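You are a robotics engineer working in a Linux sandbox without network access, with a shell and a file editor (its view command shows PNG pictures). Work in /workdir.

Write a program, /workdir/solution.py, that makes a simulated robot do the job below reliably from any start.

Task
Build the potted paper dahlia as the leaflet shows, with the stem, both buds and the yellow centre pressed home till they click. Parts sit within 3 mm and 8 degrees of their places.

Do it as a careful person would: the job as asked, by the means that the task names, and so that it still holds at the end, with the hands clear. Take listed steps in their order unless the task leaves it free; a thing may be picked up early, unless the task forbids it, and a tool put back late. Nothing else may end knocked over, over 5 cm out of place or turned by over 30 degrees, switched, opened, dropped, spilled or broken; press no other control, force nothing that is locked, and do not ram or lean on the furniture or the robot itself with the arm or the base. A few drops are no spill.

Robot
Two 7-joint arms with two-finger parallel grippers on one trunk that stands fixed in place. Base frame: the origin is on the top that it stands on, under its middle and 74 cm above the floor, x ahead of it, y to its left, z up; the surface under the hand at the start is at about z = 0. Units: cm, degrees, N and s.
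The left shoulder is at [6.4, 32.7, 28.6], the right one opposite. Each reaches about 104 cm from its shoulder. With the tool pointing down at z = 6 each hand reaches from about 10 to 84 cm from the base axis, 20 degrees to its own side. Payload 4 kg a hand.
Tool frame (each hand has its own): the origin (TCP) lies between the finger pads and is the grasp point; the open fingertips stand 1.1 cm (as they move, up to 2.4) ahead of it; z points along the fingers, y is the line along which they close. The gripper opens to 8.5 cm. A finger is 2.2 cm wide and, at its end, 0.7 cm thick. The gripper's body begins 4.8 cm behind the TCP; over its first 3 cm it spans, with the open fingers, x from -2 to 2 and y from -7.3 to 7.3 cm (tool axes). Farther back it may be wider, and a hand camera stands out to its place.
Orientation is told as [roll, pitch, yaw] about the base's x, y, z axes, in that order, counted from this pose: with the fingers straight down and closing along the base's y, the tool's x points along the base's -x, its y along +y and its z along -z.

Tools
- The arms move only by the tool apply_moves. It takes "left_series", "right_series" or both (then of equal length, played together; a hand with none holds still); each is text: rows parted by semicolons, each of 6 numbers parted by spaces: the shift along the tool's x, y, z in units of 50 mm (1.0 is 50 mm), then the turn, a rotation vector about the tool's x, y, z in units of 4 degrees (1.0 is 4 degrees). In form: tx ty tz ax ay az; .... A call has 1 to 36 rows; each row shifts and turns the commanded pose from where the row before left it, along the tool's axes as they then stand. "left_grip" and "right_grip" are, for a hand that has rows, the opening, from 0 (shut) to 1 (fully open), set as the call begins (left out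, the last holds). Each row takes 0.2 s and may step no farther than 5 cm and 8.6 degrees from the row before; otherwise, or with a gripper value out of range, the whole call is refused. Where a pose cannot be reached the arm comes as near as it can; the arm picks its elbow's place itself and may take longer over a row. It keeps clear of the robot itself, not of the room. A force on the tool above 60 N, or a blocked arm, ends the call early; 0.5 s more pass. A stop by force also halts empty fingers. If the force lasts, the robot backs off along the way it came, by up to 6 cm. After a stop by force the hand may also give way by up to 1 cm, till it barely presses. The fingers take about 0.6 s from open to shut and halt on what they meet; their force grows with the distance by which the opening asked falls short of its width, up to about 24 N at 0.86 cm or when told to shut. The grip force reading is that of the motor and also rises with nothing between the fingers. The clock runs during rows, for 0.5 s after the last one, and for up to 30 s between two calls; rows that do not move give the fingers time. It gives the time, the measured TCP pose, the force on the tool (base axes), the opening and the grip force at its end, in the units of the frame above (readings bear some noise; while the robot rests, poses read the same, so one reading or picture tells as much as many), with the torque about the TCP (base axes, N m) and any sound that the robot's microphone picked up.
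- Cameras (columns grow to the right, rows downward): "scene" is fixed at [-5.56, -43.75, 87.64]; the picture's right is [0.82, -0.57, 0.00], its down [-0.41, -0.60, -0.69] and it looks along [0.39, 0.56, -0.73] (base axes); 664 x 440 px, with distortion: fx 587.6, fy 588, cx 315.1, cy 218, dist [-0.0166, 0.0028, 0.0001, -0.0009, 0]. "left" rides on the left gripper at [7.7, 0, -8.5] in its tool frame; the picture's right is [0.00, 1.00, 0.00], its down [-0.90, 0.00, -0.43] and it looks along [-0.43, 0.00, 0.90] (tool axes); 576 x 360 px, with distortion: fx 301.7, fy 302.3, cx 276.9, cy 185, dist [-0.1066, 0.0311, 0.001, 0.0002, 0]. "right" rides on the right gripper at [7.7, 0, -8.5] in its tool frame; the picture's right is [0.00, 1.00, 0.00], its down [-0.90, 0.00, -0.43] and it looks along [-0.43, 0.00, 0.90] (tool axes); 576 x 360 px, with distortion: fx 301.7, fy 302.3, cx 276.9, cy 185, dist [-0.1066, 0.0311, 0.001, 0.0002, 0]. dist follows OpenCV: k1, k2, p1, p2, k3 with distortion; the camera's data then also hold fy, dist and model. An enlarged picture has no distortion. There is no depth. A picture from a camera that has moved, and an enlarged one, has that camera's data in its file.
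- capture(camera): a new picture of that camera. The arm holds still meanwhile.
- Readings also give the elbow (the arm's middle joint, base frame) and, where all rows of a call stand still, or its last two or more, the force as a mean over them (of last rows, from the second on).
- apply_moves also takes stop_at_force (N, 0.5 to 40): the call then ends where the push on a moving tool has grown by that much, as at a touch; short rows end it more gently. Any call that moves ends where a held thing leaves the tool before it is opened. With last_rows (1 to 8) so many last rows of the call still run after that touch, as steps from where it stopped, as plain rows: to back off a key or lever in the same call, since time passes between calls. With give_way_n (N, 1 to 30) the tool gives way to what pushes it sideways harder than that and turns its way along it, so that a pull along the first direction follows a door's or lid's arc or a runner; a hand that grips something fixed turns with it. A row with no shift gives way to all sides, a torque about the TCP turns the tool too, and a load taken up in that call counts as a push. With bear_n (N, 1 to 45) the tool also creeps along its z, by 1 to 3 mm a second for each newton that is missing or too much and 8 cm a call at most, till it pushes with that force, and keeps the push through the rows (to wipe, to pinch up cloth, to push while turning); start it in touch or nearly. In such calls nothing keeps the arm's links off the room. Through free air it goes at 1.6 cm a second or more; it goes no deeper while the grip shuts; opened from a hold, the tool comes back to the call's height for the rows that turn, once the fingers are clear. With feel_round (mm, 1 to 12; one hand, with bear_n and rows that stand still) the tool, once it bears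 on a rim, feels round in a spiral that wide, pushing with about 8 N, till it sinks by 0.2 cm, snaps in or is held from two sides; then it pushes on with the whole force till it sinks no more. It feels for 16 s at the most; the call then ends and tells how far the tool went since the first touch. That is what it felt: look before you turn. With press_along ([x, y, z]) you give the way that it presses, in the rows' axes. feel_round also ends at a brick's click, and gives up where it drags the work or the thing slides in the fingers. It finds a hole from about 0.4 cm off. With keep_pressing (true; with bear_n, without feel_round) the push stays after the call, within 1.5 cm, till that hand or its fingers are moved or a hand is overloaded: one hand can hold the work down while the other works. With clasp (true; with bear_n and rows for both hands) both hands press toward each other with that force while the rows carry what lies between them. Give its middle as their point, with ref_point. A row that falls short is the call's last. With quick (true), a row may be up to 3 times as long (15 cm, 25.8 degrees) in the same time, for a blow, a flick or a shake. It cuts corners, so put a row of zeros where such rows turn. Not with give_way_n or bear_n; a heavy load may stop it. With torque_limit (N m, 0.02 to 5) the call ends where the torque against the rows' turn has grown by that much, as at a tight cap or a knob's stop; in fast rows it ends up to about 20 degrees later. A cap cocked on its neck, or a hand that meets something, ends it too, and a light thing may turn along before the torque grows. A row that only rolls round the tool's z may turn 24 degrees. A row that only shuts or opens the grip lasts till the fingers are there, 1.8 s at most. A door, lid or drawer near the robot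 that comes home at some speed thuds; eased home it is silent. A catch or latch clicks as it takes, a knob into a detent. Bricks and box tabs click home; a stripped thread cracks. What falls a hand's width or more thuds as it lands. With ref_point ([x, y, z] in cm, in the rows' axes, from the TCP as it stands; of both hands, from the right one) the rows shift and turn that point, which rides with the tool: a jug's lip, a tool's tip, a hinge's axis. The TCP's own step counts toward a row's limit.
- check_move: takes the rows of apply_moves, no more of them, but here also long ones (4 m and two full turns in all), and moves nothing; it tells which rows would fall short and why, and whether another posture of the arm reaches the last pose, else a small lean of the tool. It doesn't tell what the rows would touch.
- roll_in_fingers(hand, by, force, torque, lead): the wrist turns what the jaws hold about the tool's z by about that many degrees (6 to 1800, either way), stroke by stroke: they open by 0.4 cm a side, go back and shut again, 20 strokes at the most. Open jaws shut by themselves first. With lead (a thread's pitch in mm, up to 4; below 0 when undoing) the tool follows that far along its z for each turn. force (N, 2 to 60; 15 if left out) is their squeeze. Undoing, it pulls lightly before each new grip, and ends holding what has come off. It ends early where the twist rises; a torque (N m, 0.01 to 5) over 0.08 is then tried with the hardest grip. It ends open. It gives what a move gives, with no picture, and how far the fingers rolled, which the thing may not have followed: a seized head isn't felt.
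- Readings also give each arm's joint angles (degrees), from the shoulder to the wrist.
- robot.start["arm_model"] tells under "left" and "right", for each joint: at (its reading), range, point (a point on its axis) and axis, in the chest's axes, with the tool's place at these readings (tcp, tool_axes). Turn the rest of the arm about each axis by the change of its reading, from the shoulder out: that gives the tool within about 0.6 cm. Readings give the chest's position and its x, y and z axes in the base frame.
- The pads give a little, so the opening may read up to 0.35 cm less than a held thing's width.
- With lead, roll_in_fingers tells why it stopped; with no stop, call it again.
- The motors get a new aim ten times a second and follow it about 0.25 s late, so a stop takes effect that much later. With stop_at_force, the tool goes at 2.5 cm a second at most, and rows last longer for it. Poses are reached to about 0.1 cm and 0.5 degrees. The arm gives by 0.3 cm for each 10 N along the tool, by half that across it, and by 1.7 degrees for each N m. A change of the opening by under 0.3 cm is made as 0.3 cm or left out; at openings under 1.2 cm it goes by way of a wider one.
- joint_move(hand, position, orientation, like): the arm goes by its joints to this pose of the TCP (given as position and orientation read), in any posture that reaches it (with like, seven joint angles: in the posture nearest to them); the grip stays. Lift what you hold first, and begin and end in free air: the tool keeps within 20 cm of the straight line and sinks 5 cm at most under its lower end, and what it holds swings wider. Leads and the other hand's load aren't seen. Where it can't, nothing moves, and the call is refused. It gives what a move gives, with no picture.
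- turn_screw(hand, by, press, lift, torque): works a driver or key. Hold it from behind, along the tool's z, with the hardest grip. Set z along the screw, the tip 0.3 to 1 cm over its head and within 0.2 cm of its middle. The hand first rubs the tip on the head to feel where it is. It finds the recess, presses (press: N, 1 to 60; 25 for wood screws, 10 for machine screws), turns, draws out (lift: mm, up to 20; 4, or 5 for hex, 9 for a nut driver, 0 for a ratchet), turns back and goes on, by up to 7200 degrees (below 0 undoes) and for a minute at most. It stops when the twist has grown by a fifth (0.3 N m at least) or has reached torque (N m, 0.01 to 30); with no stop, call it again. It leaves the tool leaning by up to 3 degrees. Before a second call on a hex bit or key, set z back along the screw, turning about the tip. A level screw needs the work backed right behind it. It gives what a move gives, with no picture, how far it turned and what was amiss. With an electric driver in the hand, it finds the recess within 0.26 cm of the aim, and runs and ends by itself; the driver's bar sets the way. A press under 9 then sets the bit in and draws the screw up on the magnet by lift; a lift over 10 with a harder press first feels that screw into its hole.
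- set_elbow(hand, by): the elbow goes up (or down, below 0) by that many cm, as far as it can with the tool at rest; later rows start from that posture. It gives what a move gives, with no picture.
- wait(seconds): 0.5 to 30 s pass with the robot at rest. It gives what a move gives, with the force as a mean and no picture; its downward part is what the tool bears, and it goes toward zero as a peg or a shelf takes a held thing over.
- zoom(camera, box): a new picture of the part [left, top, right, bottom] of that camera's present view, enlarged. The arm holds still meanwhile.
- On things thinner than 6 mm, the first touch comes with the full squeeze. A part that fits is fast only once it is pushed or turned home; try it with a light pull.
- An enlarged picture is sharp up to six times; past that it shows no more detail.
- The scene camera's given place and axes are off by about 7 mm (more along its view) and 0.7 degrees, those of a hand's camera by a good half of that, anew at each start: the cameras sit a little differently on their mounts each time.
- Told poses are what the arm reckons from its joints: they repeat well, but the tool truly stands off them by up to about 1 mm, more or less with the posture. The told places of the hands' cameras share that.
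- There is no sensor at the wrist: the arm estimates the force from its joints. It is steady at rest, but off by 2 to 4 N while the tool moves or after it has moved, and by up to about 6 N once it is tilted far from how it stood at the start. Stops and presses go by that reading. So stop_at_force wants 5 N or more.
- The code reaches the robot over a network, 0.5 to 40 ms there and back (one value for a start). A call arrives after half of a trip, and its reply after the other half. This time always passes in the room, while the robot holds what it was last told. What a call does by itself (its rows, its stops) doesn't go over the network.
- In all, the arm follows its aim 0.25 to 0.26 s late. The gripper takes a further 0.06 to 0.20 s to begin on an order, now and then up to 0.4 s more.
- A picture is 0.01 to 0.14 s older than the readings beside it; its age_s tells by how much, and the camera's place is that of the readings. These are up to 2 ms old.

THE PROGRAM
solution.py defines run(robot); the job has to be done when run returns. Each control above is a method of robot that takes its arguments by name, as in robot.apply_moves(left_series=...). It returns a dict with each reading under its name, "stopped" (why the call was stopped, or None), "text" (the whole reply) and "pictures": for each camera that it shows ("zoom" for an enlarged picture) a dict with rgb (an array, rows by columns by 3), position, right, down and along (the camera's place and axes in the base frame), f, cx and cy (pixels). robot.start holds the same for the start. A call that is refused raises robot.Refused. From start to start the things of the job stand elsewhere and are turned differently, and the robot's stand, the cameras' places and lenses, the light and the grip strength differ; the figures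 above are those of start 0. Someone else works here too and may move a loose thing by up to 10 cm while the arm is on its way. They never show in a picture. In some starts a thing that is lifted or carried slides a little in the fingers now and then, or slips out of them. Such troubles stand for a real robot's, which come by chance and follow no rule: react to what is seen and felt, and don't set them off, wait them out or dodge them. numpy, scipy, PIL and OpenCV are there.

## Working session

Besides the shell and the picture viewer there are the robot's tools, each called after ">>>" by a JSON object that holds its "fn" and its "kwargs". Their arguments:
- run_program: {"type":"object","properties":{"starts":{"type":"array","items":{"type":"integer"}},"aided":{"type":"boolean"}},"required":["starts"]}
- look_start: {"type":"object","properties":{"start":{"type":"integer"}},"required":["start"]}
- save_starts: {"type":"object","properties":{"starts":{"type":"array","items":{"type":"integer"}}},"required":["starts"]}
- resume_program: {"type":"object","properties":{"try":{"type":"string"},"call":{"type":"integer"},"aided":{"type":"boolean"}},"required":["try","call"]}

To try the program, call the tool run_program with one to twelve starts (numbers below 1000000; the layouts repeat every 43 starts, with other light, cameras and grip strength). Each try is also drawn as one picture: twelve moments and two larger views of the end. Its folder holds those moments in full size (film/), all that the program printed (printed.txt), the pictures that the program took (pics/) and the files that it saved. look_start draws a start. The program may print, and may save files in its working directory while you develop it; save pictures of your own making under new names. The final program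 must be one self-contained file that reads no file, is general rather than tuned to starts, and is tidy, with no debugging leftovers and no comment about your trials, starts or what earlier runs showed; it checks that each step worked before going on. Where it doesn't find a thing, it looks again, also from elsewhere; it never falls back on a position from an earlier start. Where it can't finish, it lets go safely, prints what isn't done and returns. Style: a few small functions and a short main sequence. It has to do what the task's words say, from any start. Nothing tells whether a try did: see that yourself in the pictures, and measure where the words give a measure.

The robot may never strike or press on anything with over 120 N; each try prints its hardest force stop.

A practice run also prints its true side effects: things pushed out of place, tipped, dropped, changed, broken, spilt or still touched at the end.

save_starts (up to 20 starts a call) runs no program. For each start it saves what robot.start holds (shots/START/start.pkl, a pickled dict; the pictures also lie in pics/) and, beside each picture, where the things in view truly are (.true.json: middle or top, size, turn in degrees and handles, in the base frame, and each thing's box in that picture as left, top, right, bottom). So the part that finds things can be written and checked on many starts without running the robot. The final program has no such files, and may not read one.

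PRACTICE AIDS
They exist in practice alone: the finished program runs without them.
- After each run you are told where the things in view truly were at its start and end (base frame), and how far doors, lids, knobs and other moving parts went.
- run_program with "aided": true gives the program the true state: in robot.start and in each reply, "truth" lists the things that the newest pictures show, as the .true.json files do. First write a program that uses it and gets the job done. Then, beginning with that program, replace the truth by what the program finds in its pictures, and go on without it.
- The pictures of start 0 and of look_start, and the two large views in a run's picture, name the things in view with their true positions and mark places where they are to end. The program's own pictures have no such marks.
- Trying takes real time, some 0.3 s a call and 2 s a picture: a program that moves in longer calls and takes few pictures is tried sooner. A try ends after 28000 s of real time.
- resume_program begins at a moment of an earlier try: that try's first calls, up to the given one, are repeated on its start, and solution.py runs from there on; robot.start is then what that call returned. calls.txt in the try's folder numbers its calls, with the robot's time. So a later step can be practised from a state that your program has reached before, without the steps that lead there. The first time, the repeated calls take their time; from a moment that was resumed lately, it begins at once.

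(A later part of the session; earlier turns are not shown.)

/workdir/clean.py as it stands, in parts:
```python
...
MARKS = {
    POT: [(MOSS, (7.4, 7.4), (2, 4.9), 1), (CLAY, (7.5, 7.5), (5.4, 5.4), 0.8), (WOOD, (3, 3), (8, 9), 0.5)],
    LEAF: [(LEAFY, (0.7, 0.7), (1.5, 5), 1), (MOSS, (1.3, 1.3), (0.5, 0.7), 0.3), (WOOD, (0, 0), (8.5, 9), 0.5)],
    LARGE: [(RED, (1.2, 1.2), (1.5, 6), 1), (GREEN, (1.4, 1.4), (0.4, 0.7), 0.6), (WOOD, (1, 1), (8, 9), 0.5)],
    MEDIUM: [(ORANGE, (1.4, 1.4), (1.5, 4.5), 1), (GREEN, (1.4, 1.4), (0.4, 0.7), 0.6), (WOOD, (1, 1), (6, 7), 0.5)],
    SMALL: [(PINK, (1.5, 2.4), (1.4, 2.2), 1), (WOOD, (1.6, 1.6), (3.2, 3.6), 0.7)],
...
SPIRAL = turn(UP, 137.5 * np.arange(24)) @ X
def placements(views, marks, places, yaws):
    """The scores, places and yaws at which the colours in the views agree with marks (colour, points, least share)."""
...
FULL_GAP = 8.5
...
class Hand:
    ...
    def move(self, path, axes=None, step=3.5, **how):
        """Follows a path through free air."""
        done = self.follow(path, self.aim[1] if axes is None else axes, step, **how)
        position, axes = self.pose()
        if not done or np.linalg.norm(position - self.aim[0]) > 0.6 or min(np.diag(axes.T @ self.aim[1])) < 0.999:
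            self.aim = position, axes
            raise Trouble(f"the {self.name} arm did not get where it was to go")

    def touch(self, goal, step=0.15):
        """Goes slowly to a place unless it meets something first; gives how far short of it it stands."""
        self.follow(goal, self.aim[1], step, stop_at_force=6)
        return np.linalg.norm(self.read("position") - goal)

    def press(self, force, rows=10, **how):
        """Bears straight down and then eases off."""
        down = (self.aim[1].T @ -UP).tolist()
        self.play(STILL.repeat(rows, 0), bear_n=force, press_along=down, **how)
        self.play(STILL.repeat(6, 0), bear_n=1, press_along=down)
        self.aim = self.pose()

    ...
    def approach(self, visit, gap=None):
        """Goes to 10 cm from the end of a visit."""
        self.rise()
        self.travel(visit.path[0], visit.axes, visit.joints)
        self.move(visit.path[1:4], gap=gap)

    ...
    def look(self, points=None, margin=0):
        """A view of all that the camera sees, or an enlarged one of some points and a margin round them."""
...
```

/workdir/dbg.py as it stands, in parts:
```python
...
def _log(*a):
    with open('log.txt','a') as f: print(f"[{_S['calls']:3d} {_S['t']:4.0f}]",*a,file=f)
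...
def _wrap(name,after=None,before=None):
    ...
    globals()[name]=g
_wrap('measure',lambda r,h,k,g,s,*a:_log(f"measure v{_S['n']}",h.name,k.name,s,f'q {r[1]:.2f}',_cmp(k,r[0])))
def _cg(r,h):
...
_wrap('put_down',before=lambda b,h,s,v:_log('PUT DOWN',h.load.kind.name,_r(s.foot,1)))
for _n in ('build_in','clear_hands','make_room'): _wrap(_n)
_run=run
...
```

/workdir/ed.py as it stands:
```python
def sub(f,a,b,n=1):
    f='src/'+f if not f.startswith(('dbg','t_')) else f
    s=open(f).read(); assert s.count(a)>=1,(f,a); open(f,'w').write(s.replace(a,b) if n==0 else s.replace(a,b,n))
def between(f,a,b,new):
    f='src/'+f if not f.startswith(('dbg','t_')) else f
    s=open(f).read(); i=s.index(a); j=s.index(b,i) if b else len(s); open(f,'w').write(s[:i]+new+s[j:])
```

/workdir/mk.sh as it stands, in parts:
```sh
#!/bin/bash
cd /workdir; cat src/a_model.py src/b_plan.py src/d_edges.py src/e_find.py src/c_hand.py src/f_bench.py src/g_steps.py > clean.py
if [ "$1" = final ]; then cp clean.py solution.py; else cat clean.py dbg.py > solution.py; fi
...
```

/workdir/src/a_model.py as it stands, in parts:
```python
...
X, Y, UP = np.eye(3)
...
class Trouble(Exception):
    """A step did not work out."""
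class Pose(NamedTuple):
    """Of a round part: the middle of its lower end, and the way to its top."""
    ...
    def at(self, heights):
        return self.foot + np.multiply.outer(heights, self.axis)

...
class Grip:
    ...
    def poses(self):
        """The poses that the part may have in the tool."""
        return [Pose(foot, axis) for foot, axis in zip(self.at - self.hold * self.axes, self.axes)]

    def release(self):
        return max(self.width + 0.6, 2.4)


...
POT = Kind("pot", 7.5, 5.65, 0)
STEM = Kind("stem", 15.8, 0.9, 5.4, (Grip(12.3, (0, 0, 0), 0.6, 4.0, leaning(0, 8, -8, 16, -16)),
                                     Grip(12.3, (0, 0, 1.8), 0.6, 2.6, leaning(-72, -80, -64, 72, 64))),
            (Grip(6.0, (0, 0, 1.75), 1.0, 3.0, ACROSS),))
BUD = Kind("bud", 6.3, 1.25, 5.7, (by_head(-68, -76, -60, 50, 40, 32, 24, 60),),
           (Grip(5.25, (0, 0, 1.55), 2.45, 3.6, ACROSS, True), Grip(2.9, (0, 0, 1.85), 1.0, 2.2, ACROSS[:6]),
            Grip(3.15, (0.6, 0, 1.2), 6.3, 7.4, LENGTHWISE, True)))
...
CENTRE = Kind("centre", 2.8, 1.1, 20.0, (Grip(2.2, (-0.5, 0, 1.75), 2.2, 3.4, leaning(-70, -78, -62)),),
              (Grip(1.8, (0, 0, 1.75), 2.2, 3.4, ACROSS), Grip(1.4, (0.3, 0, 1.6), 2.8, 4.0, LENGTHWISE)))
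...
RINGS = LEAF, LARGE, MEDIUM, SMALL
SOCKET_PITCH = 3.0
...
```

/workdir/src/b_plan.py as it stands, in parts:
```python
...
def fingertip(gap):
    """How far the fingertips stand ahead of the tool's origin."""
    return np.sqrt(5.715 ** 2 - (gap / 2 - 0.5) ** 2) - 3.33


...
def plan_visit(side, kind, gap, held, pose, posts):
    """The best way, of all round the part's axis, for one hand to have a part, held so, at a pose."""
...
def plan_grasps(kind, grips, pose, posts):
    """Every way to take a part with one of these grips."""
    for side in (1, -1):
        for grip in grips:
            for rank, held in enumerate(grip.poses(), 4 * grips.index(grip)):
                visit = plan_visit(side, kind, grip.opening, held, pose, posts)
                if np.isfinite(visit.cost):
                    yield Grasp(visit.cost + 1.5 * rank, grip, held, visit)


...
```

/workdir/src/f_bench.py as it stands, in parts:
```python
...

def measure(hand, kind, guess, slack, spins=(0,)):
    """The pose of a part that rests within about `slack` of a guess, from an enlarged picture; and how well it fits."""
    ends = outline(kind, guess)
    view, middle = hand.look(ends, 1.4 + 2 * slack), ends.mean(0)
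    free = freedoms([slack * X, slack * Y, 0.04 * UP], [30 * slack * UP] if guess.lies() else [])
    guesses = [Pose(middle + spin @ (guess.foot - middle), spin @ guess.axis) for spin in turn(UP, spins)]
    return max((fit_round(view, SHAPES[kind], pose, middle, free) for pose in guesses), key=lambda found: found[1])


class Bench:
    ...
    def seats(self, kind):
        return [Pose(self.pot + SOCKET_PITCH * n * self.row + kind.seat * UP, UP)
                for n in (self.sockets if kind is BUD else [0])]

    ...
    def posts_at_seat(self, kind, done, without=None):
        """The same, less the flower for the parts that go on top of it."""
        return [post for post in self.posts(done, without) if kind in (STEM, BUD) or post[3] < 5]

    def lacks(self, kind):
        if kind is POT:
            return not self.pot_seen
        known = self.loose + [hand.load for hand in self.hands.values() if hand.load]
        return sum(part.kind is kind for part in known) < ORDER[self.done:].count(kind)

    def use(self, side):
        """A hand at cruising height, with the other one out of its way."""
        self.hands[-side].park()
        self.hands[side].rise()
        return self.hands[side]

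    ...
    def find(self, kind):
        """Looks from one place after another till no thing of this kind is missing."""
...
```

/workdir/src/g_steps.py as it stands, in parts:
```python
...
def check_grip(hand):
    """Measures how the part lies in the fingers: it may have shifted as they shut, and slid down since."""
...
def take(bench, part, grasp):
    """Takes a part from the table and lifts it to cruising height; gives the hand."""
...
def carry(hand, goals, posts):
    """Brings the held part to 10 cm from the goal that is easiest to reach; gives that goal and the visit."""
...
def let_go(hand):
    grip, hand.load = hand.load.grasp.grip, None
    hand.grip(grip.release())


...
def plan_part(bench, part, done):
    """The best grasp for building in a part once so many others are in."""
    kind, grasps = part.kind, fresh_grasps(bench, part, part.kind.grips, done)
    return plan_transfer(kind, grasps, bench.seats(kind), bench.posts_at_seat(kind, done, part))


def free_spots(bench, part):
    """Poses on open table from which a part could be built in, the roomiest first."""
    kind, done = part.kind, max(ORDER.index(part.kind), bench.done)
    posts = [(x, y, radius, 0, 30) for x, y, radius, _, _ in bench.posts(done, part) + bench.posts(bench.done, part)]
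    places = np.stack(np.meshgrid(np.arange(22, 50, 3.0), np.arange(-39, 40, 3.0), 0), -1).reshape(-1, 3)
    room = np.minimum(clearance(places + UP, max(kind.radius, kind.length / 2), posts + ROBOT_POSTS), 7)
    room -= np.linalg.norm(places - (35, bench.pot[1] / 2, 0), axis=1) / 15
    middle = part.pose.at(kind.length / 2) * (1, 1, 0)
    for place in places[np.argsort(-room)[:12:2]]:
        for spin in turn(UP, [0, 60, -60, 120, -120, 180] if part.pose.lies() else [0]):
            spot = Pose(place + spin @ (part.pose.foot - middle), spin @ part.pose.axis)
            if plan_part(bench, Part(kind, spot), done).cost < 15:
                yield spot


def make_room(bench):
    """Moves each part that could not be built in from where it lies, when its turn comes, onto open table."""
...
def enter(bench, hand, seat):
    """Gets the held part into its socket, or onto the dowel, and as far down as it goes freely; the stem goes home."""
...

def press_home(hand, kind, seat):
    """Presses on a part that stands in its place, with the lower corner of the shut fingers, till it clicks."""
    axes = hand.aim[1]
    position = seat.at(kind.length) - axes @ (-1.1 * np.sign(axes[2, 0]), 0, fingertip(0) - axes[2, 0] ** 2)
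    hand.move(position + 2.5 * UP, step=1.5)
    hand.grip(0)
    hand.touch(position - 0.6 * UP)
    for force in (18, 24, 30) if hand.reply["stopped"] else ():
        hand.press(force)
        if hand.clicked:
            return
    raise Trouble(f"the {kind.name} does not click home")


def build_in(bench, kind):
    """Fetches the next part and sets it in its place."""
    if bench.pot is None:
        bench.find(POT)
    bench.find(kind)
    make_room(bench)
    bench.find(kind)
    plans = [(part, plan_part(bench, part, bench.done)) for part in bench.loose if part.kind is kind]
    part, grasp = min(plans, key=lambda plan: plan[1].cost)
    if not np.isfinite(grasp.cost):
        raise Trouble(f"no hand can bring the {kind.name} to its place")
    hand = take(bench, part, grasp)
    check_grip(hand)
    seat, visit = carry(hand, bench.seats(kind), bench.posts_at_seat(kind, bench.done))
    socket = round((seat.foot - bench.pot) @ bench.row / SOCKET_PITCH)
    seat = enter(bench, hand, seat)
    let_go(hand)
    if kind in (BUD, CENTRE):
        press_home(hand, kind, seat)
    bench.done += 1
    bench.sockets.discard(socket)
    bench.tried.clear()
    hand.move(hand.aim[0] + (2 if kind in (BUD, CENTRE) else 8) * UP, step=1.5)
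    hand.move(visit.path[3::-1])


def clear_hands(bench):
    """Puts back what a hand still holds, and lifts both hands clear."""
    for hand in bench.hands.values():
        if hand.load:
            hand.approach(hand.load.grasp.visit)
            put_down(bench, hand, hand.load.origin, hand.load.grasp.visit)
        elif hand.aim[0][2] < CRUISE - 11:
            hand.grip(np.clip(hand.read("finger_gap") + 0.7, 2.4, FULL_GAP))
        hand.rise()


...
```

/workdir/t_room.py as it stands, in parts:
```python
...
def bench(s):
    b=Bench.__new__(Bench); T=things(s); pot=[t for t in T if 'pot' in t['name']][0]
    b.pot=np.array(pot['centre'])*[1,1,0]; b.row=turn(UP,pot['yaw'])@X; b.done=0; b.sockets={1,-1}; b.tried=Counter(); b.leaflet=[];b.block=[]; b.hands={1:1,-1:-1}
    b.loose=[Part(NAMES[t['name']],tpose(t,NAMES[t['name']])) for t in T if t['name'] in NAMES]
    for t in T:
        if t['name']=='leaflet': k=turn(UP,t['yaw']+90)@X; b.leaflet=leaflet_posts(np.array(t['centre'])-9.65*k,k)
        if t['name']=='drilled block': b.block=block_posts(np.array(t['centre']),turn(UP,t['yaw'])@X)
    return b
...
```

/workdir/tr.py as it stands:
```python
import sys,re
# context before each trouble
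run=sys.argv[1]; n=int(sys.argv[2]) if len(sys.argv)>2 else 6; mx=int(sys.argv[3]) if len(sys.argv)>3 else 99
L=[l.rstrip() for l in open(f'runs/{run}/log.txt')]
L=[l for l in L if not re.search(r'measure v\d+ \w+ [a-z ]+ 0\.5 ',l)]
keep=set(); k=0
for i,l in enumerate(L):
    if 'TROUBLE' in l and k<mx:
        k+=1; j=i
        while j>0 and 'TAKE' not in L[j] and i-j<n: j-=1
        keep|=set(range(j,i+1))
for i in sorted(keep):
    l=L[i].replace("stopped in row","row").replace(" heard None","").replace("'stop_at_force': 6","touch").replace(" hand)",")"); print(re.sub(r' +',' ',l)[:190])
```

```bash
cd /workdir && cat > e6.py <<'EOF'
from ed import *
sub('b_plan.py','visit.cost + 1.5 * rank','visit.cost + 1.2 * rank')
sub('g_steps.py','done).cost < 15:','done).cost < 19:')
f='g_steps.py'
between(f,'def press_home','def clear_hands','''def press_home(hand, kind, seat):
    """Presses on a part that stands in its place, with the lowest spot of the shut fingers, till it clicks."""
    axes = hand.aim[1]
    corner = -1.1 * np.clip(4 * axes[2, 0], -1, 1), 0, fingertip(0) - axes[2, 0] ** 2
    position = seat.at(kind.length) - axes @ corner
    hand.move(position + 2.5 * UP, step=1.5)
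    hand.grip(0)
    hand.touch(position - 0.6 * UP)
    for force in (18, 24, 30) if hand.reply["stopped"] else ():
        hand.press(force)
        if hand.clicked:
            return hand.move(hand.aim[0] + 2 * UP, step=1.5)
    raise Trouble(f"the {kind.name} does not click home")


def fetch_and_set(bench, kind):
    """Fetches a part and sets it in its place; gives that place."""
    bench.find(kind)
    make_room(bench)
    bench.find(kind)
    plans = [(part, plan_part(bench, part, bench.done)) for part in bench.loose if part.kind is kind]
    part, grasp = min(plans, key=lambda plan: plan[1].cost)
    if not np.isfinite(grasp.cost):
        raise Trouble(f"no hand can bring the {kind.name} to its place")
    hand = take(bench, part, grasp)
    check_grip(hand)
    seat, visit = carry(hand, bench.seats(kind), bench.posts_at_seat(kind, bench.done))
    seat = enter(bench, hand, seat)
    let_go(hand)
    if kind in (BUD, CENTRE):
        press_home(hand, kind, seat)
    else:
        hand.move(hand.aim[0] + 8 * UP, step=1.5)
    hand.move(visit.path[3::-1])
    return seat


def finish_in_place(bench, kind):
    """Looks whether a part that has left the fingers stands in its place; if so, presses it home and gives the place."""
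    grip, posts = kind.grips[0], bench.posts_at_seat(kind, bench.done)
    for seat in bench.seats(kind):
        above = Pose(seat.at(3.0 * (kind is STEM)), UP)
        visit = min((plan_visit(side, kind, grip.release(), held, above, posts)
                     for held in grip.poses() for side in (1, -1)), key=lambda visit: visit.cost // 5)
        hand = bench.use(visit.side)
        hand.approach(visit, FULL_GAP)
        pose, match = measure(hand, kind, Pose(seat.at(0.2), UP), 0.2, rise=0.2)
        colour, along, radii, _ = MARKS[kind][0]
        marks = [(colour, np.outer(np.linspace(*along, 24), UP) + np.linspace(*radii, 24)[:, None] * SPIRAL, 1)]
        found = match > 0.22 and placements([hand.look()], marks, pose.foot[None], [0])[0].any()
        if found and kind not in RINGS:
            hand.clicked = False
            hand.grip(0)
            press_home(hand, kind, pose)
        hand.move(visit.path[3::-1])
        if found:
            return pose
    return None


def build_in(bench, kind):
    """Builds in the next part."""
    if bench.pot is None:
        bench.find(POT)
    seat = bench.tried and bench.lacks(kind) and finish_in_place(bench, kind) or fetch_and_set(bench, kind)
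    bench.sockets.discard(round((seat.foot - bench.pot) @ bench.row / SOCKET_PITCH))
    bench.done += 1
    bench.tried.clear()


''')
sub('f_bench.py','def measure(hand, kind, guess, slack, spins=(0,)):','def measure(hand, kind, guess, slack, spins=(0,), rise=0.04):')
sub('f_bench.py','slack * Y, 0.04 * UP]','slack * Y, rise * UP]')
sub('dbg.py',"lambda r,h,k,g,s,*a:","lambda r,h,k,g,s,*a,**kw:")
sub('dbg.py',"for _n in ('build_in',","_wrap('finish_in_place',lambda r,*a:_log('IN PLACE',r))\nfor _n in ('build_in',")
EOF
python3 e6.py && ./mk.sh && python3 t_room.py 10 27 42
```

```text
1132 clean.py
10 ste:R8/1 bud:R-76/2 [move bud w2.45 79/3] bud:L40/17 lea:R-16/4 lar:L16/2 med:R-0/0 sma:L8/2 cen:R-70/1 10s
27 ste:R-0/1 bud:R-68/1 [move bud w2.45 -79/1] bud:R24/18 lea:R16/1 lar:L-0/0 med:L-0/0 sma:R-0/0 cen:L-70/1 12s
42 ste:L-0/1 bud:L-76/4 [move bud w2.45 79/2] bud:L32/14 lea:L16/1 lar:L-0/0 med:R-0/0 sma:R-0/0 cen:L-70/1 11s
```

>>> {"fn": "run_program", "kwargs": {"starts": [96,70,85,76,100,103,67,65,134,75,83,73], "aided": true}}

```text
start 96: the program ran to its end; ended at 675 s after 351 calls; force stops 0; side effects: none; picture: runs/031_start96/film.png
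truly, at the start (base frame, cm): plaster-filled pot middle [13.8, 18.7, 3.8], turned -177.0 degrees; leaf ring middle [23.3, 42.0, 0.7], turned 79.0 degrees; large petal ring middle [9.8, -17.6, 1.3], turned 76.0 degrees; medium petal ring middle [25.7, 3.9, 1.6], turned 28.0 degrees; small petal ring middle [43.1, 36.0, 1.6], turned -10.0 degrees; dahlia stem middle [39.1, -15.7, 8.6], turned -113.0 degrees; dahlia bud middle [41.0, 16.6, 0.8], turned -145.0 degrees; dahlia bud middle [43.7, -1.4, 0.8], turned -165.0 degrees; dahlia centre middle [36.4, 8.8, 1.0], turned -48.0 degrees; drilled block middle [39.1, -15.7, 1.4], turned -113.0 degrees; leaflet middle [61.9, 6.1, 13.3], turned -94.0 degrees; ribbon reel middle [58.5, 56.5, 1.1], turned -90.0 degrees; ribbon reel middle [56.5, 63.5, 1.1], turned -90.0 degrees; ribbon reel middle [51.0, 69.0, 1.1], turned -90.0 degrees
truly, at the end (base frame, cm): plaster-filled pot middle [13.8, 18.7, 3.8], turned -177.0 degrees; leaf ring middle [14.2, 18.7, 15.2], turned 4.0 degrees; large petal ring middle [13.9, 18.8, 17.2], turned 41.0 degrees; medium petal ring middle [13.7, 18.6, 18.8], turned -120.0 degrees; small petal ring middle [13.8, 18.8, 20.2], turned -161.0 degrees; dahlia stem middle [13.8, 18.7, 13.3], turned -65.0 degrees; dahlia bud middle [16.8, 18.9, 8.8], turned -43.0 degrees; dahlia centre middle [13.8, 18.7, 21.5], turned -69.0 degrees
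the large ring is no longer where it was

start 70: the program ran to its end; ended at 627 s after 338 calls; force stops 0; side effects: none; picture: runs/031_start70/film.png
truly, at the start (base frame, cm): plaster-filled pot middle [14.1, 1.1, 3.8], turned -174.0 degrees; leaf ring middle [23.2, 37.1, 0.7], turned -165.0 degrees; large petal ring middle [24.7, -31.9, 1.3], turned 174.0 degrees; medium petal ring middle [35.3, 8.3, 1.6], turned -80.0 degrees; small petal ring middle [22.0, 17.6, 1.6], turned -97.0 degrees; dahlia stem middle [39.8, -15.7, 8.6], turned -85.0 degrees; dahlia bud middle [47.8, -5.5, 0.8], turned -43.0 degrees; dahlia bud middle [29.4, -11.8, 0.8], turned 81.0 degrees; dahlia centre middle [42.3, -33.2, 1.0], turned -27.0 degrees; leaflet middle [64.0, 4.2, 13.3], turned -94.0 degrees; drilled block middle [39.8, -15.7, 1.4], turned -85.0 degrees
truly, at the end (base frame, cm): plaster-filled pot middle [14.3, 1.1, 3.8], turned -174.0 degrees; leaf ring middle [14.1, 0.7, 15.2], turned -118.0 degrees; large petal ring middle [14.4, 1.0, 17.2], turned -21.0 degrees; medium petal ring middle [14.4, 1.0, 18.8], turned -35.0 degrees; small petal ring middle [14.3, 1.1, 20.2], turned 25.0 degrees; dahlia stem middle [14.3, 1.1, 13.3], turned 171.0 degrees; dahlia bud middle [17.2, 1.4, 8.8], turned -12.0 degrees; dahlia bud middle [11.3, 0.8, 8.8], turned 118.0 degrees; dahlia centre middle [14.3, 1.1, 21.5], turned 25.0 degrees

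start 85: the program ran to its end; ended at 782 s after 409 calls; force stops 0; side effects: none; picture: runs/031_start85/film.png
truly, at the start (base frame, cm): plaster-filled pot middle [15.7, 4.8, 3.8], turned 49.0 degrees; leaf ring middle [32.2, 48.4, 0.7], turned 172.0 degrees; large petal ring middle [25.1, -28.5, 1.3], turned -16.0 degrees; medium petal ring middle [34.3, 21.2, 1.6], turned -57.0 degrees; small petal ring middle [16.3, 22.5, 1.6], turned 106.0 degrees; dahlia stem middle [40.7, -12.4, 8.6], turned -94.0 degrees; dahlia bud middle [33.0, 5.2, 0.8], turned -10.0 degrees; dahlia bud middle [44.0, -28.3, 0.8], turned 48.0 degrees; dahlia centre middle [17.6, -15.4, 1.0], turned -146.0 degrees; drilled block middle [40.7, -12.4, 1.4], turned -94.0 degrees; leaflet middle [59.7, 7.1, 13.3], turned -96.0 degrees; dye tub middle [69.0, -26.0, 2.7], turned -80.0 degrees; dye tub middle [67.0, -31.5, 2.7], turned -115.0 degrees
truly, at the end (base frame, cm): plaster-filled pot middle [15.7, 4.8, 3.8], turned 50.0 degrees; leaf ring middle [15.4, 4.9, 15.2], turned 157.0 degrees; large petal ring middle [15.6, 4.8, 17.2], turned 173.0 degrees; medium petal ring middle [15.7, 4.9, 18.8], turned 139.0 degrees; small petal ring middle [15.8, 4.9, 20.2], turned -152.0 degrees; dahlia stem middle [15.7, 4.8, 13.3], turned 10.0 degrees; dahlia bud middle [17.7, 7.1, 8.8], turned 33.0 degrees; dahlia bud middle [13.8, 2.5, 8.8], turned -116.0 degrees; dahlia centre middle [15.7, 4.8, 21.5], turned 26.0 degrees
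the fingers missed the leaf ring
the medium ring slipped out of the fingers

start 76: the program ran to its end; ended at 588 s after 333 calls; force stops 0; side effects: none; picture: runs/031_start76/film.png
truly, at the start (base frame, cm): plaster-filled pot middle [13.7, 18.6, 3.8], turned -9.0 degrees; leaf ring middle [42.4, 38.4, 0.7], turned -86.0 degrees; large petal ring middle [15.1, -4.6, 1.3], turned -12.0 degrees; medium petal ring middle [30.7, 20.7, 1.6], turned 178.0 degrees; small petal ring middle [41.8, 15.6, 1.6], turned 128.0 degrees; dahlia stem middle [40.0, -14.0, 8.6], turned -77.0 degrees; dahlia bud middle [31.1, -21.7, 0.8], turned 91.0 degrees; dahlia bud middle [34.2, 0.5, 0.8], turned -79.0 degrees; dahlia centre middle [54.4, -11.9, 1.0], turned -89.0 degrees; leaflet middle [67.4, 18.8, 13.3], turned -86.0 degrees; drilled block middle [40.0, -14.0, 1.4], turned -77.0 degrees; dye tub middle [72.0, -26.5, 2.7], turned -115.0 degrees; dye tub middle [74.0, -21.0, 2.7], turned -80.0 degrees
truly, at the end (base frame, cm): plaster-filled pot middle [13.8, 18.7, 3.8], turned -9.0 degrees; leaf ring middle [14.1, 18.5, 15.2], turned -25.0 degrees; large petal ring middle [13.7, 18.7, 17.2], turned -175.0 degrees; medium petal ring middle [13.7, 18.6, 18.8], turned -112.0 degrees; small petal ring middle [13.8, 18.7, 20.2], turned 21.0 degrees; dahlia stem middle [13.8, 18.7, 13.3], turned -17.0 degrees; dahlia bud middle [16.7, 18.3, 8.8], turned -15.0 degrees; dahlia centre middle [13.8, 18.7, 21.5], turned -26.0 degrees
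the leaf ring is no longer where it was

start 100: the program ran to its end; ended at 739 s after 432 calls; force stops 0; side effects: none; picture: runs/031_start100/film.png
truly, at the start (base frame, cm): plaster-filled pot middle [17.6, 11.2, 3.8], turned 11.0 degrees; leaf ring middle [29.5, 48.1, 0.7], turned -1.0 degrees; large petal ring middle [19.2, -15.8, 1.3], turned -156.0 degrees; medium petal ring middle [25.5, 28.5, 1.6], turned -141.0 degrees; small petal ring middle [43.4, 33.8, 1.6], turned 167.0 degrees; dahlia stem middle [37.0, -13.3, 8.6], turned -102.0 degrees; dahlia bud middle [50.5, -19.4, 0.8], turned 6.0 degrees; dahlia bud middle [51.9, -11.9, 0.8], turned 28.0 degrees; dahlia centre middle [28.8, 7.9, 1.0], turned -37.0 degrees; leaflet middle [66.0, 16.0, 13.3], turned -93.0 degrees; drilled block middle [37.0, -13.3, 1.4], turned -102.0 degrees
truly, at the end (base frame, cm): plaster-filled pot middle [17.2, 11.1, 3.8], turned 11.0 degrees; leaf ring middle [17.6, 11.1, 15.2], turned 12.0 degrees; large petal ring middle [17.3, 10.9, 17.2], turned -79.0 degrees; medium petal ring middle [17.4, 11.1, 18.8], turned -22.0 degrees; small petal ring middle [17.2, 11.1, 20.2], turned -72.0 degrees; dahlia stem middle [17.2, 11.1, 13.3], turned -42.0 degrees; dahlia bud middle [20.2, 11.6, 8.8], turned 46.0 degrees; dahlia bud middle [14.3, 10.5, 8.8], turned -125.0 degrees; dahlia centre middle [17.2, 11.1, 21.5], turned -36.0 degrees
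the large ring does not go in

start 103: the program ran to its end; ended at 620 s after 330 calls; force stops 0; side effects: none; picture: runs/031_start103/film.png
truly, at the start (base frame, cm): plaster-filled pot middle [43.1, -1.6, 3.8], turned 127.0 degrees; leaf ring middle [27.1, 38.8, 0.7], turned 21.0 degrees; large petal ring middle [14.3, -6.9, 1.3], turned 97.0 degrees; medium petal ring middle [44.0, 15.4, 1.6], turned -83.0 degrees; small petal ring middle [26.5, 6.5, 1.6], turned -138.0 degrees; dahlia stem middle [41.5, -28.2, 8.6], turned -93.0 degrees; dahlia bud middle [51.4, -23.1, 0.8], turned -14.0 degrees; dahlia bud middle [33.4, -34.2, 0.8], turned 9.0 degrees; dahlia centre middle [30.6, 16.1, 1.0], turned -126.0 degrees; drilled block middle [41.5, -28.2, 1.4], turned -93.0 degrees; leaflet middle [67.3, 1.4, 13.3], turned -87.0 degrees
truly, at the end (base frame, cm): plaster-filled pot middle [43.1, -1.6, 3.8], turned 127.0 degrees; leaf ring middle [42.9, -2.0, 15.2], turned -115.0 degrees; large petal ring middle [43.0, -1.7, 17.2], turned -129.0 degrees; medium petal ring middle [43.1, -1.5, 18.8], turned 112.0 degrees; small petal ring middle [43.1, -1.6, 20.2], turned -123.0 degrees; dahlia stem middle [43.1, -1.6, 13.3], turned -78.0 degrees; dahlia bud middle [41.3, 0.8, 8.8], turned 136.0 degrees; dahlia bud middle [44.9, -4.0, 8.8], turned -61.0 degrees; dahlia centre middle [43.1, -1.6, 21.5], turned 77.0 degrees

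start 67: the program ran to its end; ended at 556 s after 301 calls; force stops 0; side effects: none; picture: runs/031_start67/film.png
truly, at the start (base frame, cm): plaster-filled pot middle [23.2, 5.5, 3.8], turned -12.0 degrees; leaf ring middle [46.0, 37.0, 0.7], turned 80.0 degrees; large petal ring middle [16.4, -18.1, 1.3], turned 6.0 degrees; medium petal ring middle [38.6, 17.5, 1.6], turned 79.0 degrees; small petal ring middle [25.5, 19.9, 1.6], turned 47.0 degrees; dahlia stem middle [40.9, -21.9, 8.6], turned -90.0 degrees; dahlia bud middle [48.0, -4.1, 0.8], turned -52.0 degrees; dahlia bud middle [50.1, 4.3, 0.8], turned 93.0 degrees; dahlia centre middle [38.7, -6.5, 1.0], turned 120.0 degrees; drilled block middle [40.9, -21.9, 1.4], turned -90.0 degrees; leaflet middle [66.9, 0.5, 13.3], turned -89.0 degrees
truly, at the end (base frame, cm): plaster-filled pot middle [23.2, 5.5, 3.8], turned -12.0 degrees; leaf ring middle [23.3, 5.8, 15.2], turned 80.0 degrees; large petal ring middle [23.3, 5.4, 17.2], turned -38.0 degrees; medium petal ring middle [23.1, 5.4, 18.8], turned -158.0 degrees; small petal ring middle [23.2, 5.4, 20.2], turned 81.0 degrees; dahlia stem middle [23.2, 5.5, 13.3], turned 90.0 degrees; dahlia bud middle [20.3, 6.1, 8.8], turned -117.0 degrees; dahlia bud middle [26.1, 4.8, 8.8], turned -59.0 degrees; dahlia centre middle [23.2, 5.5, 21.5], turned -44.0 degrees

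start 65: the program ran to its end; ended at 787 s after 384 calls; force stops 0; side effects: none; picture: runs/031_start65/film.png
truly, at the start (base frame, cm): plaster-filled pot middle [27.5, -0.1, 3.8], turned 176.0 degrees; leaf ring middle [32.2, 47.9, 0.7], turned -130.0 degrees; large petal ring middle [27.9, -20.8, 1.3], turned -143.0 degrees; medium petal ring middle [37.5, 25.4, 1.6], turned 171.0 degrees; small petal ring middle [18.7, 15.7, 1.6], turned -35.0 degrees; dahlia stem middle [46.8, -16.2, 8.6], turned -85.0 degrees; dahlia bud middle [42.3, -27.4, 0.8], turned -78.0 degrees; dahlia bud middle [51.5, -5.7, 0.8], turned 37.0 degrees; dahlia centre middle [13.7, 0.1, 1.0], turned 11.0 degrees; leaflet middle [69.5, 2.2, 13.3], turned -94.0 degrees; drilled block middle [46.8, -16.2, 1.4], turned -85.0 degrees
truly, at the end (base frame, cm): plaster-filled pot middle [28.3, -0.2, 3.8], turned 163.0 degrees; leaf ring middle [28.6, -0.5, 15.2], turned -56.0 degrees; large petal ring middle [28.4, -0.1, 17.2], turned 77.0 degrees; medium petal ring middle [38.8, 3.8, 1.8], turned -56.0 degrees; small petal ring middle [18.7, 15.7, 1.6], turned -35.0 degrees; dahlia stem middle [28.3, -0.2, 13.3], turned -173.0 degrees; dahlia bud middle [25.4, 0.7, 8.8], turned 179.0 degrees; dahlia bud middle [31.2, -1.0, 8.8], turned -42.0 degrees; dahlia centre middle [49.0, 14.8, 1.0], turned -60.0 degrees; drilled block middle [46.8, -16.2, 1.4], turned -85.0 degrees; leaflet middle [69.5, 2.2, 13.3], turned -94.0 degrees
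the leaf ring is no longer where it was
the medium ring slipped out of the fingers
the medium ring does not lie in the fingers as it should
the medium ring slipped out of the fingers
the medium ring does not lie in the fingers as it should
the medium ring does not lie in the fingers as it should
the left arm did not get where it was to go
the medium ring slipped out of the fingers
not built in: medium ring, small ring, centre

start 134: the program ran to its end; ended at 661 s after 343 calls; force stops 0; side effects: none; picture: runs/031_start134/film.png
truly, at the start (base frame, cm): plaster-filled pot middle [24.9, -17.5, 3.8], turned -10.0 degrees; leaf ring middle [32.5, -48.5, 0.7], turned -6.0 degrees; large petal ring middle [36.8, 2.7, 1.3], turned -142.0 degrees; medium petal ring middle [3.8, -46.3, 1.6], turned 112.0 degrees; small petal ring middle [17.1, -37.9, 1.6], turned 42.0 degrees; dahlia stem middle [10.2, 1.5, 8.6], turned 79.0 degrees; dahlia bud middle [11.1, -18.4, 0.8], turned 90.0 degrees; dahlia bud middle [5.2, 16.3, 0.8], turned 22.0 degrees; dahlia centre middle [1.4, -26.3, 1.0], turned -63.0 degrees
truly, at the end (base frame, cm): plaster-filled pot middle [24.9, -17.5, 3.8], turned -10.0 degrees; leaf ring middle [25.1, -17.2, 15.2], turned 69.0 degrees; large petal ring middle [25.0, -17.4, 17.2], turned 67.0 degrees; medium petal ring middle [24.8, -17.5, 18.8], turned 172.0 degrees; small petal ring middle [25.0, -17.5, 20.2], turned 135.0 degrees; dahlia stem middle [24.9, -17.5, 13.3], turned -71.0 degrees; dahlia bud middle [27.9, -18.1, 8.8], turned 16.0 degrees; dahlia bud middle [22.0, -17.0, 8.8], turned 132.0 degrees; dahlia centre middle [24.9, -17.5, 21.5], turned 26.0 degrees

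start 75: the program ran to its end; ended at 867 s after 455 calls; force stops 0; side effects: none; picture: runs/031_start75/film.png
truly, at the start (base frame, cm): plaster-filled pot middle [46.2, 8.8, 3.8], turned 11.0 degrees; leaf ring middle [38.0, 50.1, 0.7], turned -94.0 degrees; large petal ring middle [20.1, -16.2, 1.3], turned 122.0 degrees; medium petal ring middle [41.4, 22.4, 1.6], turned -89.0 degrees; small petal ring middle [19.0, 30.6, 1.6], turned 12.0 degrees; dahlia stem middle [44.2, -9.5, 8.6], turned -96.0 degrees; dahlia bud middle [23.6, 19.3, 0.8], turned -45.0 degrees; dahlia bud middle [37.2, -18.6, 0.8], turned -76.0 degrees; dahlia centre middle [18.3, 3.3, 1.0], turned 163.0 degrees; drilled block middle [44.2, -9.5, 1.4], turned -96.0 degrees; leaflet middle [65.8, 13.9, 13.3], turned -92.0 degrees
truly, at the end (base frame, cm): plaster-filled pot middle [46.1, 8.8, 3.8], turned 11.0 degrees; leaf ring middle [46.1, 8.4, 15.2], turned -95.0 degrees; large petal ring middle [46.2, 8.8, 17.2], turned 7.0 degrees; medium petal ring middle [46.2, 8.7, 18.8], turned -69.0 degrees; small petal ring middle [46.1, 8.8, 20.2], turned -113.0 degrees; dahlia stem middle [46.1, 8.8, 13.3], turned -79.0 degrees; dahlia bud middle [43.2, 8.2, 8.8], turned 151.0 degrees; dahlia centre middle [46.1, 8.8, 21.5], turned -89.0 degrees
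the right arm found no way: it found no way there; nothing moved
the right arm found no way: it found no way there; nothing moved

start 83: the program ran to its end; ended at 578 s after 308 calls; force stops 0; side effects: none; picture: runs/031_start83/film.png
truly, at the start (base frame, cm): plaster-filled pot middle [25.4, 18.5, 3.8], turned 7.0 degrees; leaf ring middle [17.3, 53.5, 0.7], turned -166.0 degrees; large petal ring middle [24.9, -14.5, 1.3], turned 123.0 degrees; medium petal ring middle [24.8, 31.9, 1.6], turned 88.0 degrees; small petal ring middle [12.6, 12.9, 1.6], turned 131.0 degrees; dahlia stem middle [40.5, 6.2, 8.6], turned -90.0 degrees; dahlia bud middle [46.9, 11.0, 0.8], turned -20.0 degrees; dahlia bud middle [43.0, -16.1, 0.8], turned 64.0 degrees; dahlia centre middle [21.7, 5.3, 1.0], turned 84.0 degrees; drilled block middle [40.5, 6.2, 1.4], turned -90.0 degrees; ribbon reel middle [58.5, 66.5, 1.1], turned -90.0 degrees; leaflet middle [62.8, 11.4, 13.3], turned -85.0 degrees; crepe fold middle [67.0, 65.0, 1.8], turned -89.0 degrees; crepe fold middle [67.0, 65.0, 0.6], turned -94.0 degrees; ribbon reel middle [56.5, 73.5, 1.1], turned -90.0 degrees; ribbon reel middle [51.0, 79.0, 1.1], turned -90.0 degrees
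truly, at the end (base frame, cm): plaster-filled pot middle [25.4, 18.5, 3.8], turned 7.0 degrees; leaf ring middle [25.0, 18.7, 15.2], turned 158.0 degrees; large petal ring middle [25.5, 18.5, 17.2], turned 2.0 degrees; medium petal ring middle [25.4, 18.4, 18.8], turned -78.0 degrees; small petal ring middle [25.4, 18.6, 20.2], turned -178.0 degrees; dahlia stem middle [25.4, 18.5, 13.3], turned -61.0 degrees; dahlia bud middle [22.4, 18.2, 8.8], turned -127.0 degrees; dahlia centre middle [25.4, 18.5, 21.5], turned -59.0 degrees
the large ring slipped out of the fingers

start 73: the program ran to its end; ended at 728 s after 407 calls; force stops 0; side effects: none; picture: runs/031_start73/film.png
truly, at the start (base frame, cm): plaster-filled pot middle [37.8, 7.5, 3.8], turned -173.0 degrees; leaf ring middle [24.5, 47.2, 0.7], turned 85.0 degrees; large petal ring middle [26.1, -16.8, 1.3], turned 140.0 degrees; medium petal ring middle [41.6, 28.5, 1.6], turned 138.0 degrees; small petal ring middle [23.4, 21.0, 1.6], turned -163.0 degrees; dahlia stem middle [46.5, -10.0, 8.6], turned -87.0 degrees; dahlia bud middle [50.7, 11.0, 0.8], turned 162.0 degrees; dahlia bud middle [21.2, -1.5, 0.8], turned 99.0 degrees; dahlia centre middle [27.0, 13.4, 1.0], turned -80.0 degrees; drilled block middle [46.5, -10.0, 1.4], turned -87.0 degrees; leaflet middle [67.0, 9.7, 13.3], turned -85.0 degrees
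truly, at the end (base frame, cm): plaster-filled pot middle [37.8, 7.5, 3.8], turned -173.0 degrees; leaf ring middle [37.9, 7.9, 15.2], turned 83.0 degrees; large petal ring middle [37.8, 7.4, 17.2], turned -99.0 degrees; medium petal ring middle [37.8, 7.4, 18.8], turned -110.0 degrees; small petal ring middle [37.9, 7.5, 20.2], turned 97.0 degrees; dahlia stem middle [37.8, 7.5, 13.3], turned -88.0 degrees; dahlia bud middle [40.8, 7.9, 8.8], turned -31.0 degrees; dahlia bud middle [34.9, 7.2, 8.8], turned -120.0 degrees; dahlia centre middle [37.8, 7.5, 21.5], turned -77.0 degrees
the right arm found no way: it found no way there; nothing moved
the leaf ring is no longer where it was
```

```bash
cd /workdir && for s in 65 85 100; do echo "== $s"; python3 tr.py 031_start$s 14 4; done
```

```text
== 65
[186 338] TAKE leaf ring 1 cost 1.3 width 1.8 lean 16 (32.4 47.5 3.1)
[189 348] measure v60 left leaf ring 0.3 q 0.45 mid (32.43 48.30 0.68) tilt 0 az -180 ERR (0.23 0.40 -0.02) tilt 0 yaw -130.0
[191 349] measure v61 left leaf ring 0.15 q 0.10 mid (32.66 48.46 0.68) tilt 0 az -180 ERR (-0.54 2.46 -0.02) tilt 0 yaw -130.0
[191 349] TROUBLE take the leaf ring is no longer where it was
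[272 514] TAKE medium ring -1 cost 0.2 width 1.8 lean -0 (37.6 25.0 3.3)
[276 545] measure v84 right medium ring 0.3 q 0.46 mid (38.00 24.99 1.59) tilt 0 az -180 ERR (0.50 -0.41 -0.01) tilt 0 yaw 171.0
[278 546] measure v85 right medium ring 0.15 q 0.41 mid (37.95 25.00 1.54) tilt 0 az -180 ERR (0.45 -0.40 -0.06) tilt 0 yaw 171.0
[284 557] right {} (30.78 12.51 39.01) F (1 0 1) gap 0.0 heard thud | row 12 (right): the held thing left the tool
[284 557] TROUBLE take the medium ring slipped out of the fingers
[299 596] TAKE medium ring 1 cost 8.5 width 1.8 lean 32 (34.3 9.3 3.4)
[303 616] measure v93 left medium ring 0.3 q 0.44 mid (34.12 9.24 1.60) tilt 0 az -180 ERR (-0.08 0.14 -0.00) tilt 0 yaw -43.0
[305 617] measure v94 left medium ring 0.15 q 0.43 mid (34.11 9.20 1.57) tilt 0 az -180 ERR (-0.09 0.10 -0.03) tilt 0 yaw -43.0
[308 622] left {touch} (34.44 9.59 3.48) F (-1 3 3) gap 2.38 | row 8 (left): FORCE
[313 628] TROUBLE check_grip the medium ring does not lie in the fingers as it should
[315 631] left {} (34.37 9.33 27.59) F (-1 3 1) gap 0.0 heard thud | row 5 (left): the held thing left the tool
[315 631] TROUBLE clear_hands the medium ring slipped out of the fingers
== 85
[188 311] TAKE leaf ring 1 cost 1.3 width 1.8 lean 16 (32.6 47.7 3.1)
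[191 320] measure v61 left leaf ring 0.3 q 0.45 mid (32.61 48.50 0.70) tilt 0 az -180 ERR (0.41 0.10 -0.00) tilt 0 yaw 172.0
[193 321] measure v62 left leaf ring 0.15 q 0.45 mid (32.61 48.49 0.73) tilt 0 az -180 ERR (0.41 0.09 0.03) tilt 0 yaw 172.0
[197 327] TROUBLE take the fingers missed the leaf ring
[279 509] TAKE medium ring -1 cost 0.2 width 1.8 lean -0 (34.3 21.0 3.3)
[283 530] measure v87 right medium ring 0.3 q 0.46 mid (34.29 21.23 1.63) tilt 0 az -180 ERR (-0.01 0.03 0.03) tilt 0 yaw -57.0
[285 532] measure v88 right medium ring 0.15 q 0.45 mid (34.30 21.34 1.68) tilt 0 az -180 ERR (-0.00 0.14 0.08) tilt 0 yaw -57.0
[288 537] right {touch} (34.32 21.36 3.36) F (0 -0 1) gap 2.35 | row 9 (right): FORCE
[293 543] grip v89 medium ring q 0.38 F 6.2 gap 1.17 at (-0.02 0.02 2.07) lean (-0.9 0.4) tilt 1 TRUE (0.15 -0.27 2.84) tilt 1 err (-0.17 0.29 -0.97)
[294 544] right {} (30.16 12.76 38.97) F (-2 0 -0) gap 0.0 heard thud | stopped (right): the held thing left the tool
[294 544] TROUBLE carry the medium ring slipped out of the fingers
== 100
[233 363] seat v72 q 0.31 (16.90 11.45 15.80) moved (-0.14 -0.06 0.00) ERR (-0.60 0.35) tilt 0
[234 363] grip v73 large ring q 0.43 F 27.1 gap 1.77 at (0.21 -0.24 1.29) lean (-2.1 0.0) tilt 0 TRUE (-0.29 0.19 1.78) tilt 1 err (0.50 -0.43 -0.44)
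[236 366] left {touch} (17.13 11.14 24.39) F (-1 2 -1) gap 1.77 | row 4 (left): FORCE
[237 372] left {'bear_n': 8, 'feel_round': 5} (17.36 11.15 18.98) F (-2 0 -0) gap 1.77 | row 3 (left): it sank and bears again, or is held from two sides
[239 376] left {'bear_n': 8} (17.38 11.12 18.96) F (-2 2 7) gap 1.77 | None
[246 384] seat v74 q 0.30 (16.89 11.43 15.80) moved (-0.01 -0.03 0.00) ERR (-0.51 0.33) tilt 0
[247 384] grip v75 large ring q 0.43 F 26.5 gap 1.77 at (0.22 -0.24 1.29) lean (-2.6 0.1) tilt 0 TRUE (-0.32 0.12 1.82) tilt 0 err (0.53 -0.36 -0.48)
[250 394] left {touch} (17.24 11.11 18.98) F (1 2 0) gap 1.77 | row 3 (left): FORCE
[251 397] left {'bear_n': 8} (17.21 11.06 18.92) F (1 4 8) gap 1.77 | None
[258 405] seat v76 q 0.31 (16.73 11.40 15.80) moved (-0.15 -0.02 0.00) ERR (-0.57 0.30) tilt 0
[259 405] grip v77 large ring q 0.43 F 26.3 gap 1.77 at (0.22 -0.24 1.28) lean (-2.8 0.1) tilt 0 TRUE (-0.23 0.11 1.85) tilt 1 err (0.45 -0.35 -0.52)
[261 408] left {touch} (16.96 11.15 24.38) F (-0 -2 -0) gap 1.77 | row 3 (left): FORCE
[262 414] left {'bear_n': 8, 'feel_round': 5} (17.18 11.14 18.95) F (-0 -1 -0) gap 1.77 | row 3 (left): it sank and bears again, or is held from two sides
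[264 418] left {'bear_n': 8} (17.23 11.06 18.92) F (-1 1 9) gap 1.77 | None
[266 421] TROUBLE enter the large ring does not go in
```

```bash
cd /workdir && for s in 75 73 83 96 76; do echo "== $s"; python3 tr.py 031_start$s 7 4; done; grep -h "stopped in\|bear_n" runs/031_start65/log.txt | head -14 | cut -c1-150
```

```text
== 75
[148 243] TAKE bud -1 cost 17.6 width 2.45 lean 32 (29.0 5.1 2.6)
[151 257] measure v56 right bud 0.3 q 0.49 mid (31.22 2.73 0.79) tilt 79 az -49 ERR (-0.08 0.03 -0.01) tilt 80 yaw -105.0
[153 258] measure v57 right bud 0.15 q 0.50 mid (31.18 2.76 0.79) tilt 79 az -49 ERR (-0.12 0.06 -0.01) tilt 80 yaw -105.0
[168 274] squeezed gap 2.38 force 12.9
[171 278] grip v58 bud q 0.56 F 12.8 gap 2.38 at (-0.37 0.00 1.78) lean (34.7 -0.2) tilt 81 TRUE (1.01 -0.07 3.53) tilt 81 err (-0.19 0.08 -0.03)
[172 278] REFUSED joint_move it found no way there; nothing moved
[174 290] REFUSED joint_move it found no way there; nothing moved
[174 290] TROUBLE carry the right arm found no way: it found no way there; nothing moved
[202 356] TAKE bud -1 cost 20.7 width 2.45 lean 32 (29.1 4.6 2.6)
[205 372] measure v72 right bud 0.3 q 0.48 mid (31.20 2.81 0.79) tilt 79 az -49 ERR (-0.00 0.01 -0.01) tilt 80 yaw -105.0
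[207 373] measure v73 right bud 0.15 q 0.51 mid (31.15 2.82 0.78) tilt 79 az -49 ERR (-0.05 0.02 -0.02) tilt 80 yaw -105.0
[222 389] squeezed gap 2.38 force 12.9
[225 393] grip v74 bud q 0.55 F 13.0 gap 2.38 at (-0.41 0.00 1.80) lean (34.6 -0.4) tilt 82 TRUE (0.92 -0.03 3.44) tilt 81 err (-0.13 0.04 0.08)
[226 393] REFUSED joint_move it found no way there; nothing moved
[228 405] REFUSED joint_move it found no way there; nothing moved
[228 405] TROUBLE carry the right arm found no way: it found no way there; nothing moved
== 73
[114 180] TAKE bud -1 cost 23.1 width 2.45 lean 60 (53.3 9.9 2.7)
[118 203] measure v54 right bud 0.3 q 0.44 mid (50.76 10.97 0.78) tilt 79 az 162 ERR (0.06 -0.03 -0.02) tilt 79 yaw 162.0
[120 204] measure v55 right bud 0.15 q 0.45 mid (50.78 10.96 0.77) tilt 79 az 162 ERR (0.08 -0.04 -0.03) tilt 79 yaw 162.0
[129 215] squeezed gap 2.41 force 11.9
[132 219] grip v56 bud q 0.44 F 11.7 gap 2.38 at (-0.23 -0.02 1.78) lean (62.3 1.4) tilt 81 TRUE (1.73 -0.09 2.54) tilt 79 err (-0.11 0.01 0.22)
[133 219] REFUSED joint_move it found no way there; nothing moved
[135 223] REFUSED joint_move it found no way there; nothing moved
[135 223] TROUBLE carry the right arm found no way: it found no way there; nothing moved
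[225 376] TAKE leaf ring 1 cost 2.5 width 1.8 lean 16 (24.6 46.3 3.1)
[229 391] measure v79 left leaf ring 0.3 q 0.47 mid (24.61 46.99 0.68) tilt 0 az -180 ERR (0.11 -0.21 -0.02) tilt 0 yaw 85.0
[231 392] measure v80 left leaf ring 0.15 q 0.06 mid (24.58 47.16 0.68) tilt 0 az -180 ERR (-2.22 -1.64 -0.02) tilt 0 yaw 85.0
[231 392] TROUBLE take the leaf ring is no longer where it was
== 83
[151 276] TAKE large ring 1 cost 1.1 width 1.8 lean -0 (25.0 -14.2 3.2)
[154 290] measure v39 left large ring 0.3 q 0.48 mid (24.92 -14.57 1.40) tilt 0 az -180 ERR (0.02 -0.07 0.10) tilt 0 yaw 123.0
[156 291] measure v40 left large ring 0.15 q 0.49 mid (24.92 -14.59 1.46) tilt 0 az -180 ERR (0.02 -0.09 0.16) tilt 0 yaw 123.0
[159 296] left {touch} (24.86 -14.61 3.22) F (-0 0 1) gap 2.37 | row 9 (left): FORCE
[162 299] left {} (24.98 -14.56 7.29) F (-0 1 -1) gap 0.0 | row 3 (left): the held thing left the tool
[162 299] TROUBLE take the large ring slipped out of the fingers
== 96
[205 362] TAKE large ring 1 cost 2.3 width 1.8 lean 16 (9.6 -17.4 3.3)
[209 385] measure v68 left large ring 0.3 q 0.46 mid (9.85 -17.68 1.40) tilt 0 az -180 ERR (0.05 -0.08 0.10) tilt 0 yaw 76.0
[211 386] measure v69 left large ring 0.15 q 0.06 mid (9.86 -17.82 1.40) tilt 0 az -180 ERR (4.16 -3.02 0.10) tilt 0 yaw 77.0
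[211 386] TROUBLE take the large ring is no longer where it was
== 76
[155 226] TAKE leaf ring 1 cost 2.8 width 1.8 lean 16 (42.2 38.2 3.1)
[159 247] measure v59 left leaf ring 0.3 q 0.42 mid (42.34 39.02 0.69) tilt 0 az -180 ERR (-0.06 0.62 -0.01) tilt 0 yaw -86.0
[161 248] measure v60 left leaf ring 0.15 q 0.09 mid (42.76 39.08 0.68) tilt 0 az -180 ERR (-0.64 -1.12 -0.02) tilt 0 yaw -86.0
[161 248] TROUBLE take the leaf ring is no longer where it was
[108  192]     left {'bear_n': 30} (27.48 -0.06 17.63) F (-3 8 30) gap 0.61 heard snap | None
[145  262]     right {'stop_at_force': 6} (31.08 -1.24 13.65) F (-4 0 5) gap 0.0 heard None | stopped in row 19 (right hand): FORCE
[146  264]     right {'bear_n': 18} (31.02 -1.17 13.44) F (-3 -0 18) gap 0.0 heard snap | None
[182  331]     left {'stop_at_force': 6} (23.88 -0.16 14.43) F (1 -2 0) gap 0.0 heard None | stopped in row 18 (left hand): FORCE
[183  333]     left {'bear_n': 18} (23.90 -0.27 14.25) F (-0 -1 18) gap 0.0 heard snap | None
[220  419]     left {'stop_at_force': 6} (36.73 40.80 2.97) F (1 1 0) gap 2.3 heard None | stopped in row 9 (left hand): FORCE
[239  453]     left {'stop_at_force': 6} (27.49 -0.01 17.48) F (-1 2 1) gap 1.8 heard None | stopped in row 13 (left hand): FORCE
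[250  474]     left {'stop_at_force': 6} (28.11 -20.79 3.21) F (2 1 0) gap 2.38 heard None | stopped in row 9 (left hand): FORCE
[284  557]     right {} (30.78 12.51 39.01) F (1 0 1) gap 0.0 heard thud | stopped in row 12 (right hand): the held thing left the tool
[308  622]     left {'stop_at_force': 6} (34.44 9.59 3.48) F (-1 3 3) gap 2.38 heard None | stopped in row 8 (left hand): FORCE
[315  631]     left {} (34.37 9.33 27.59) F (-1 3 1) gap 0.0 heard thud | stopped in row 5 (left hand): the held thing left the tool
[340  696]     left {'stop_at_force': 6} (37.58 4.56 3.53) F (-1 2 2) gap 2.41 heard None | stopped in row 8 (left hand): FORCE
[350  710]     left {'stop_at_force': 6} (37.67 4.48 4.06) F (-0 1 3) gap 1.66 heard None | stopped in row 4 (left hand): FORCE
[376  775]     left {'stop_at_force': 6} (37.77 4.95 3.39) F (-1 2 5) gap 2.41 heard None | stopped in row 7 (left hand): FORCE
```

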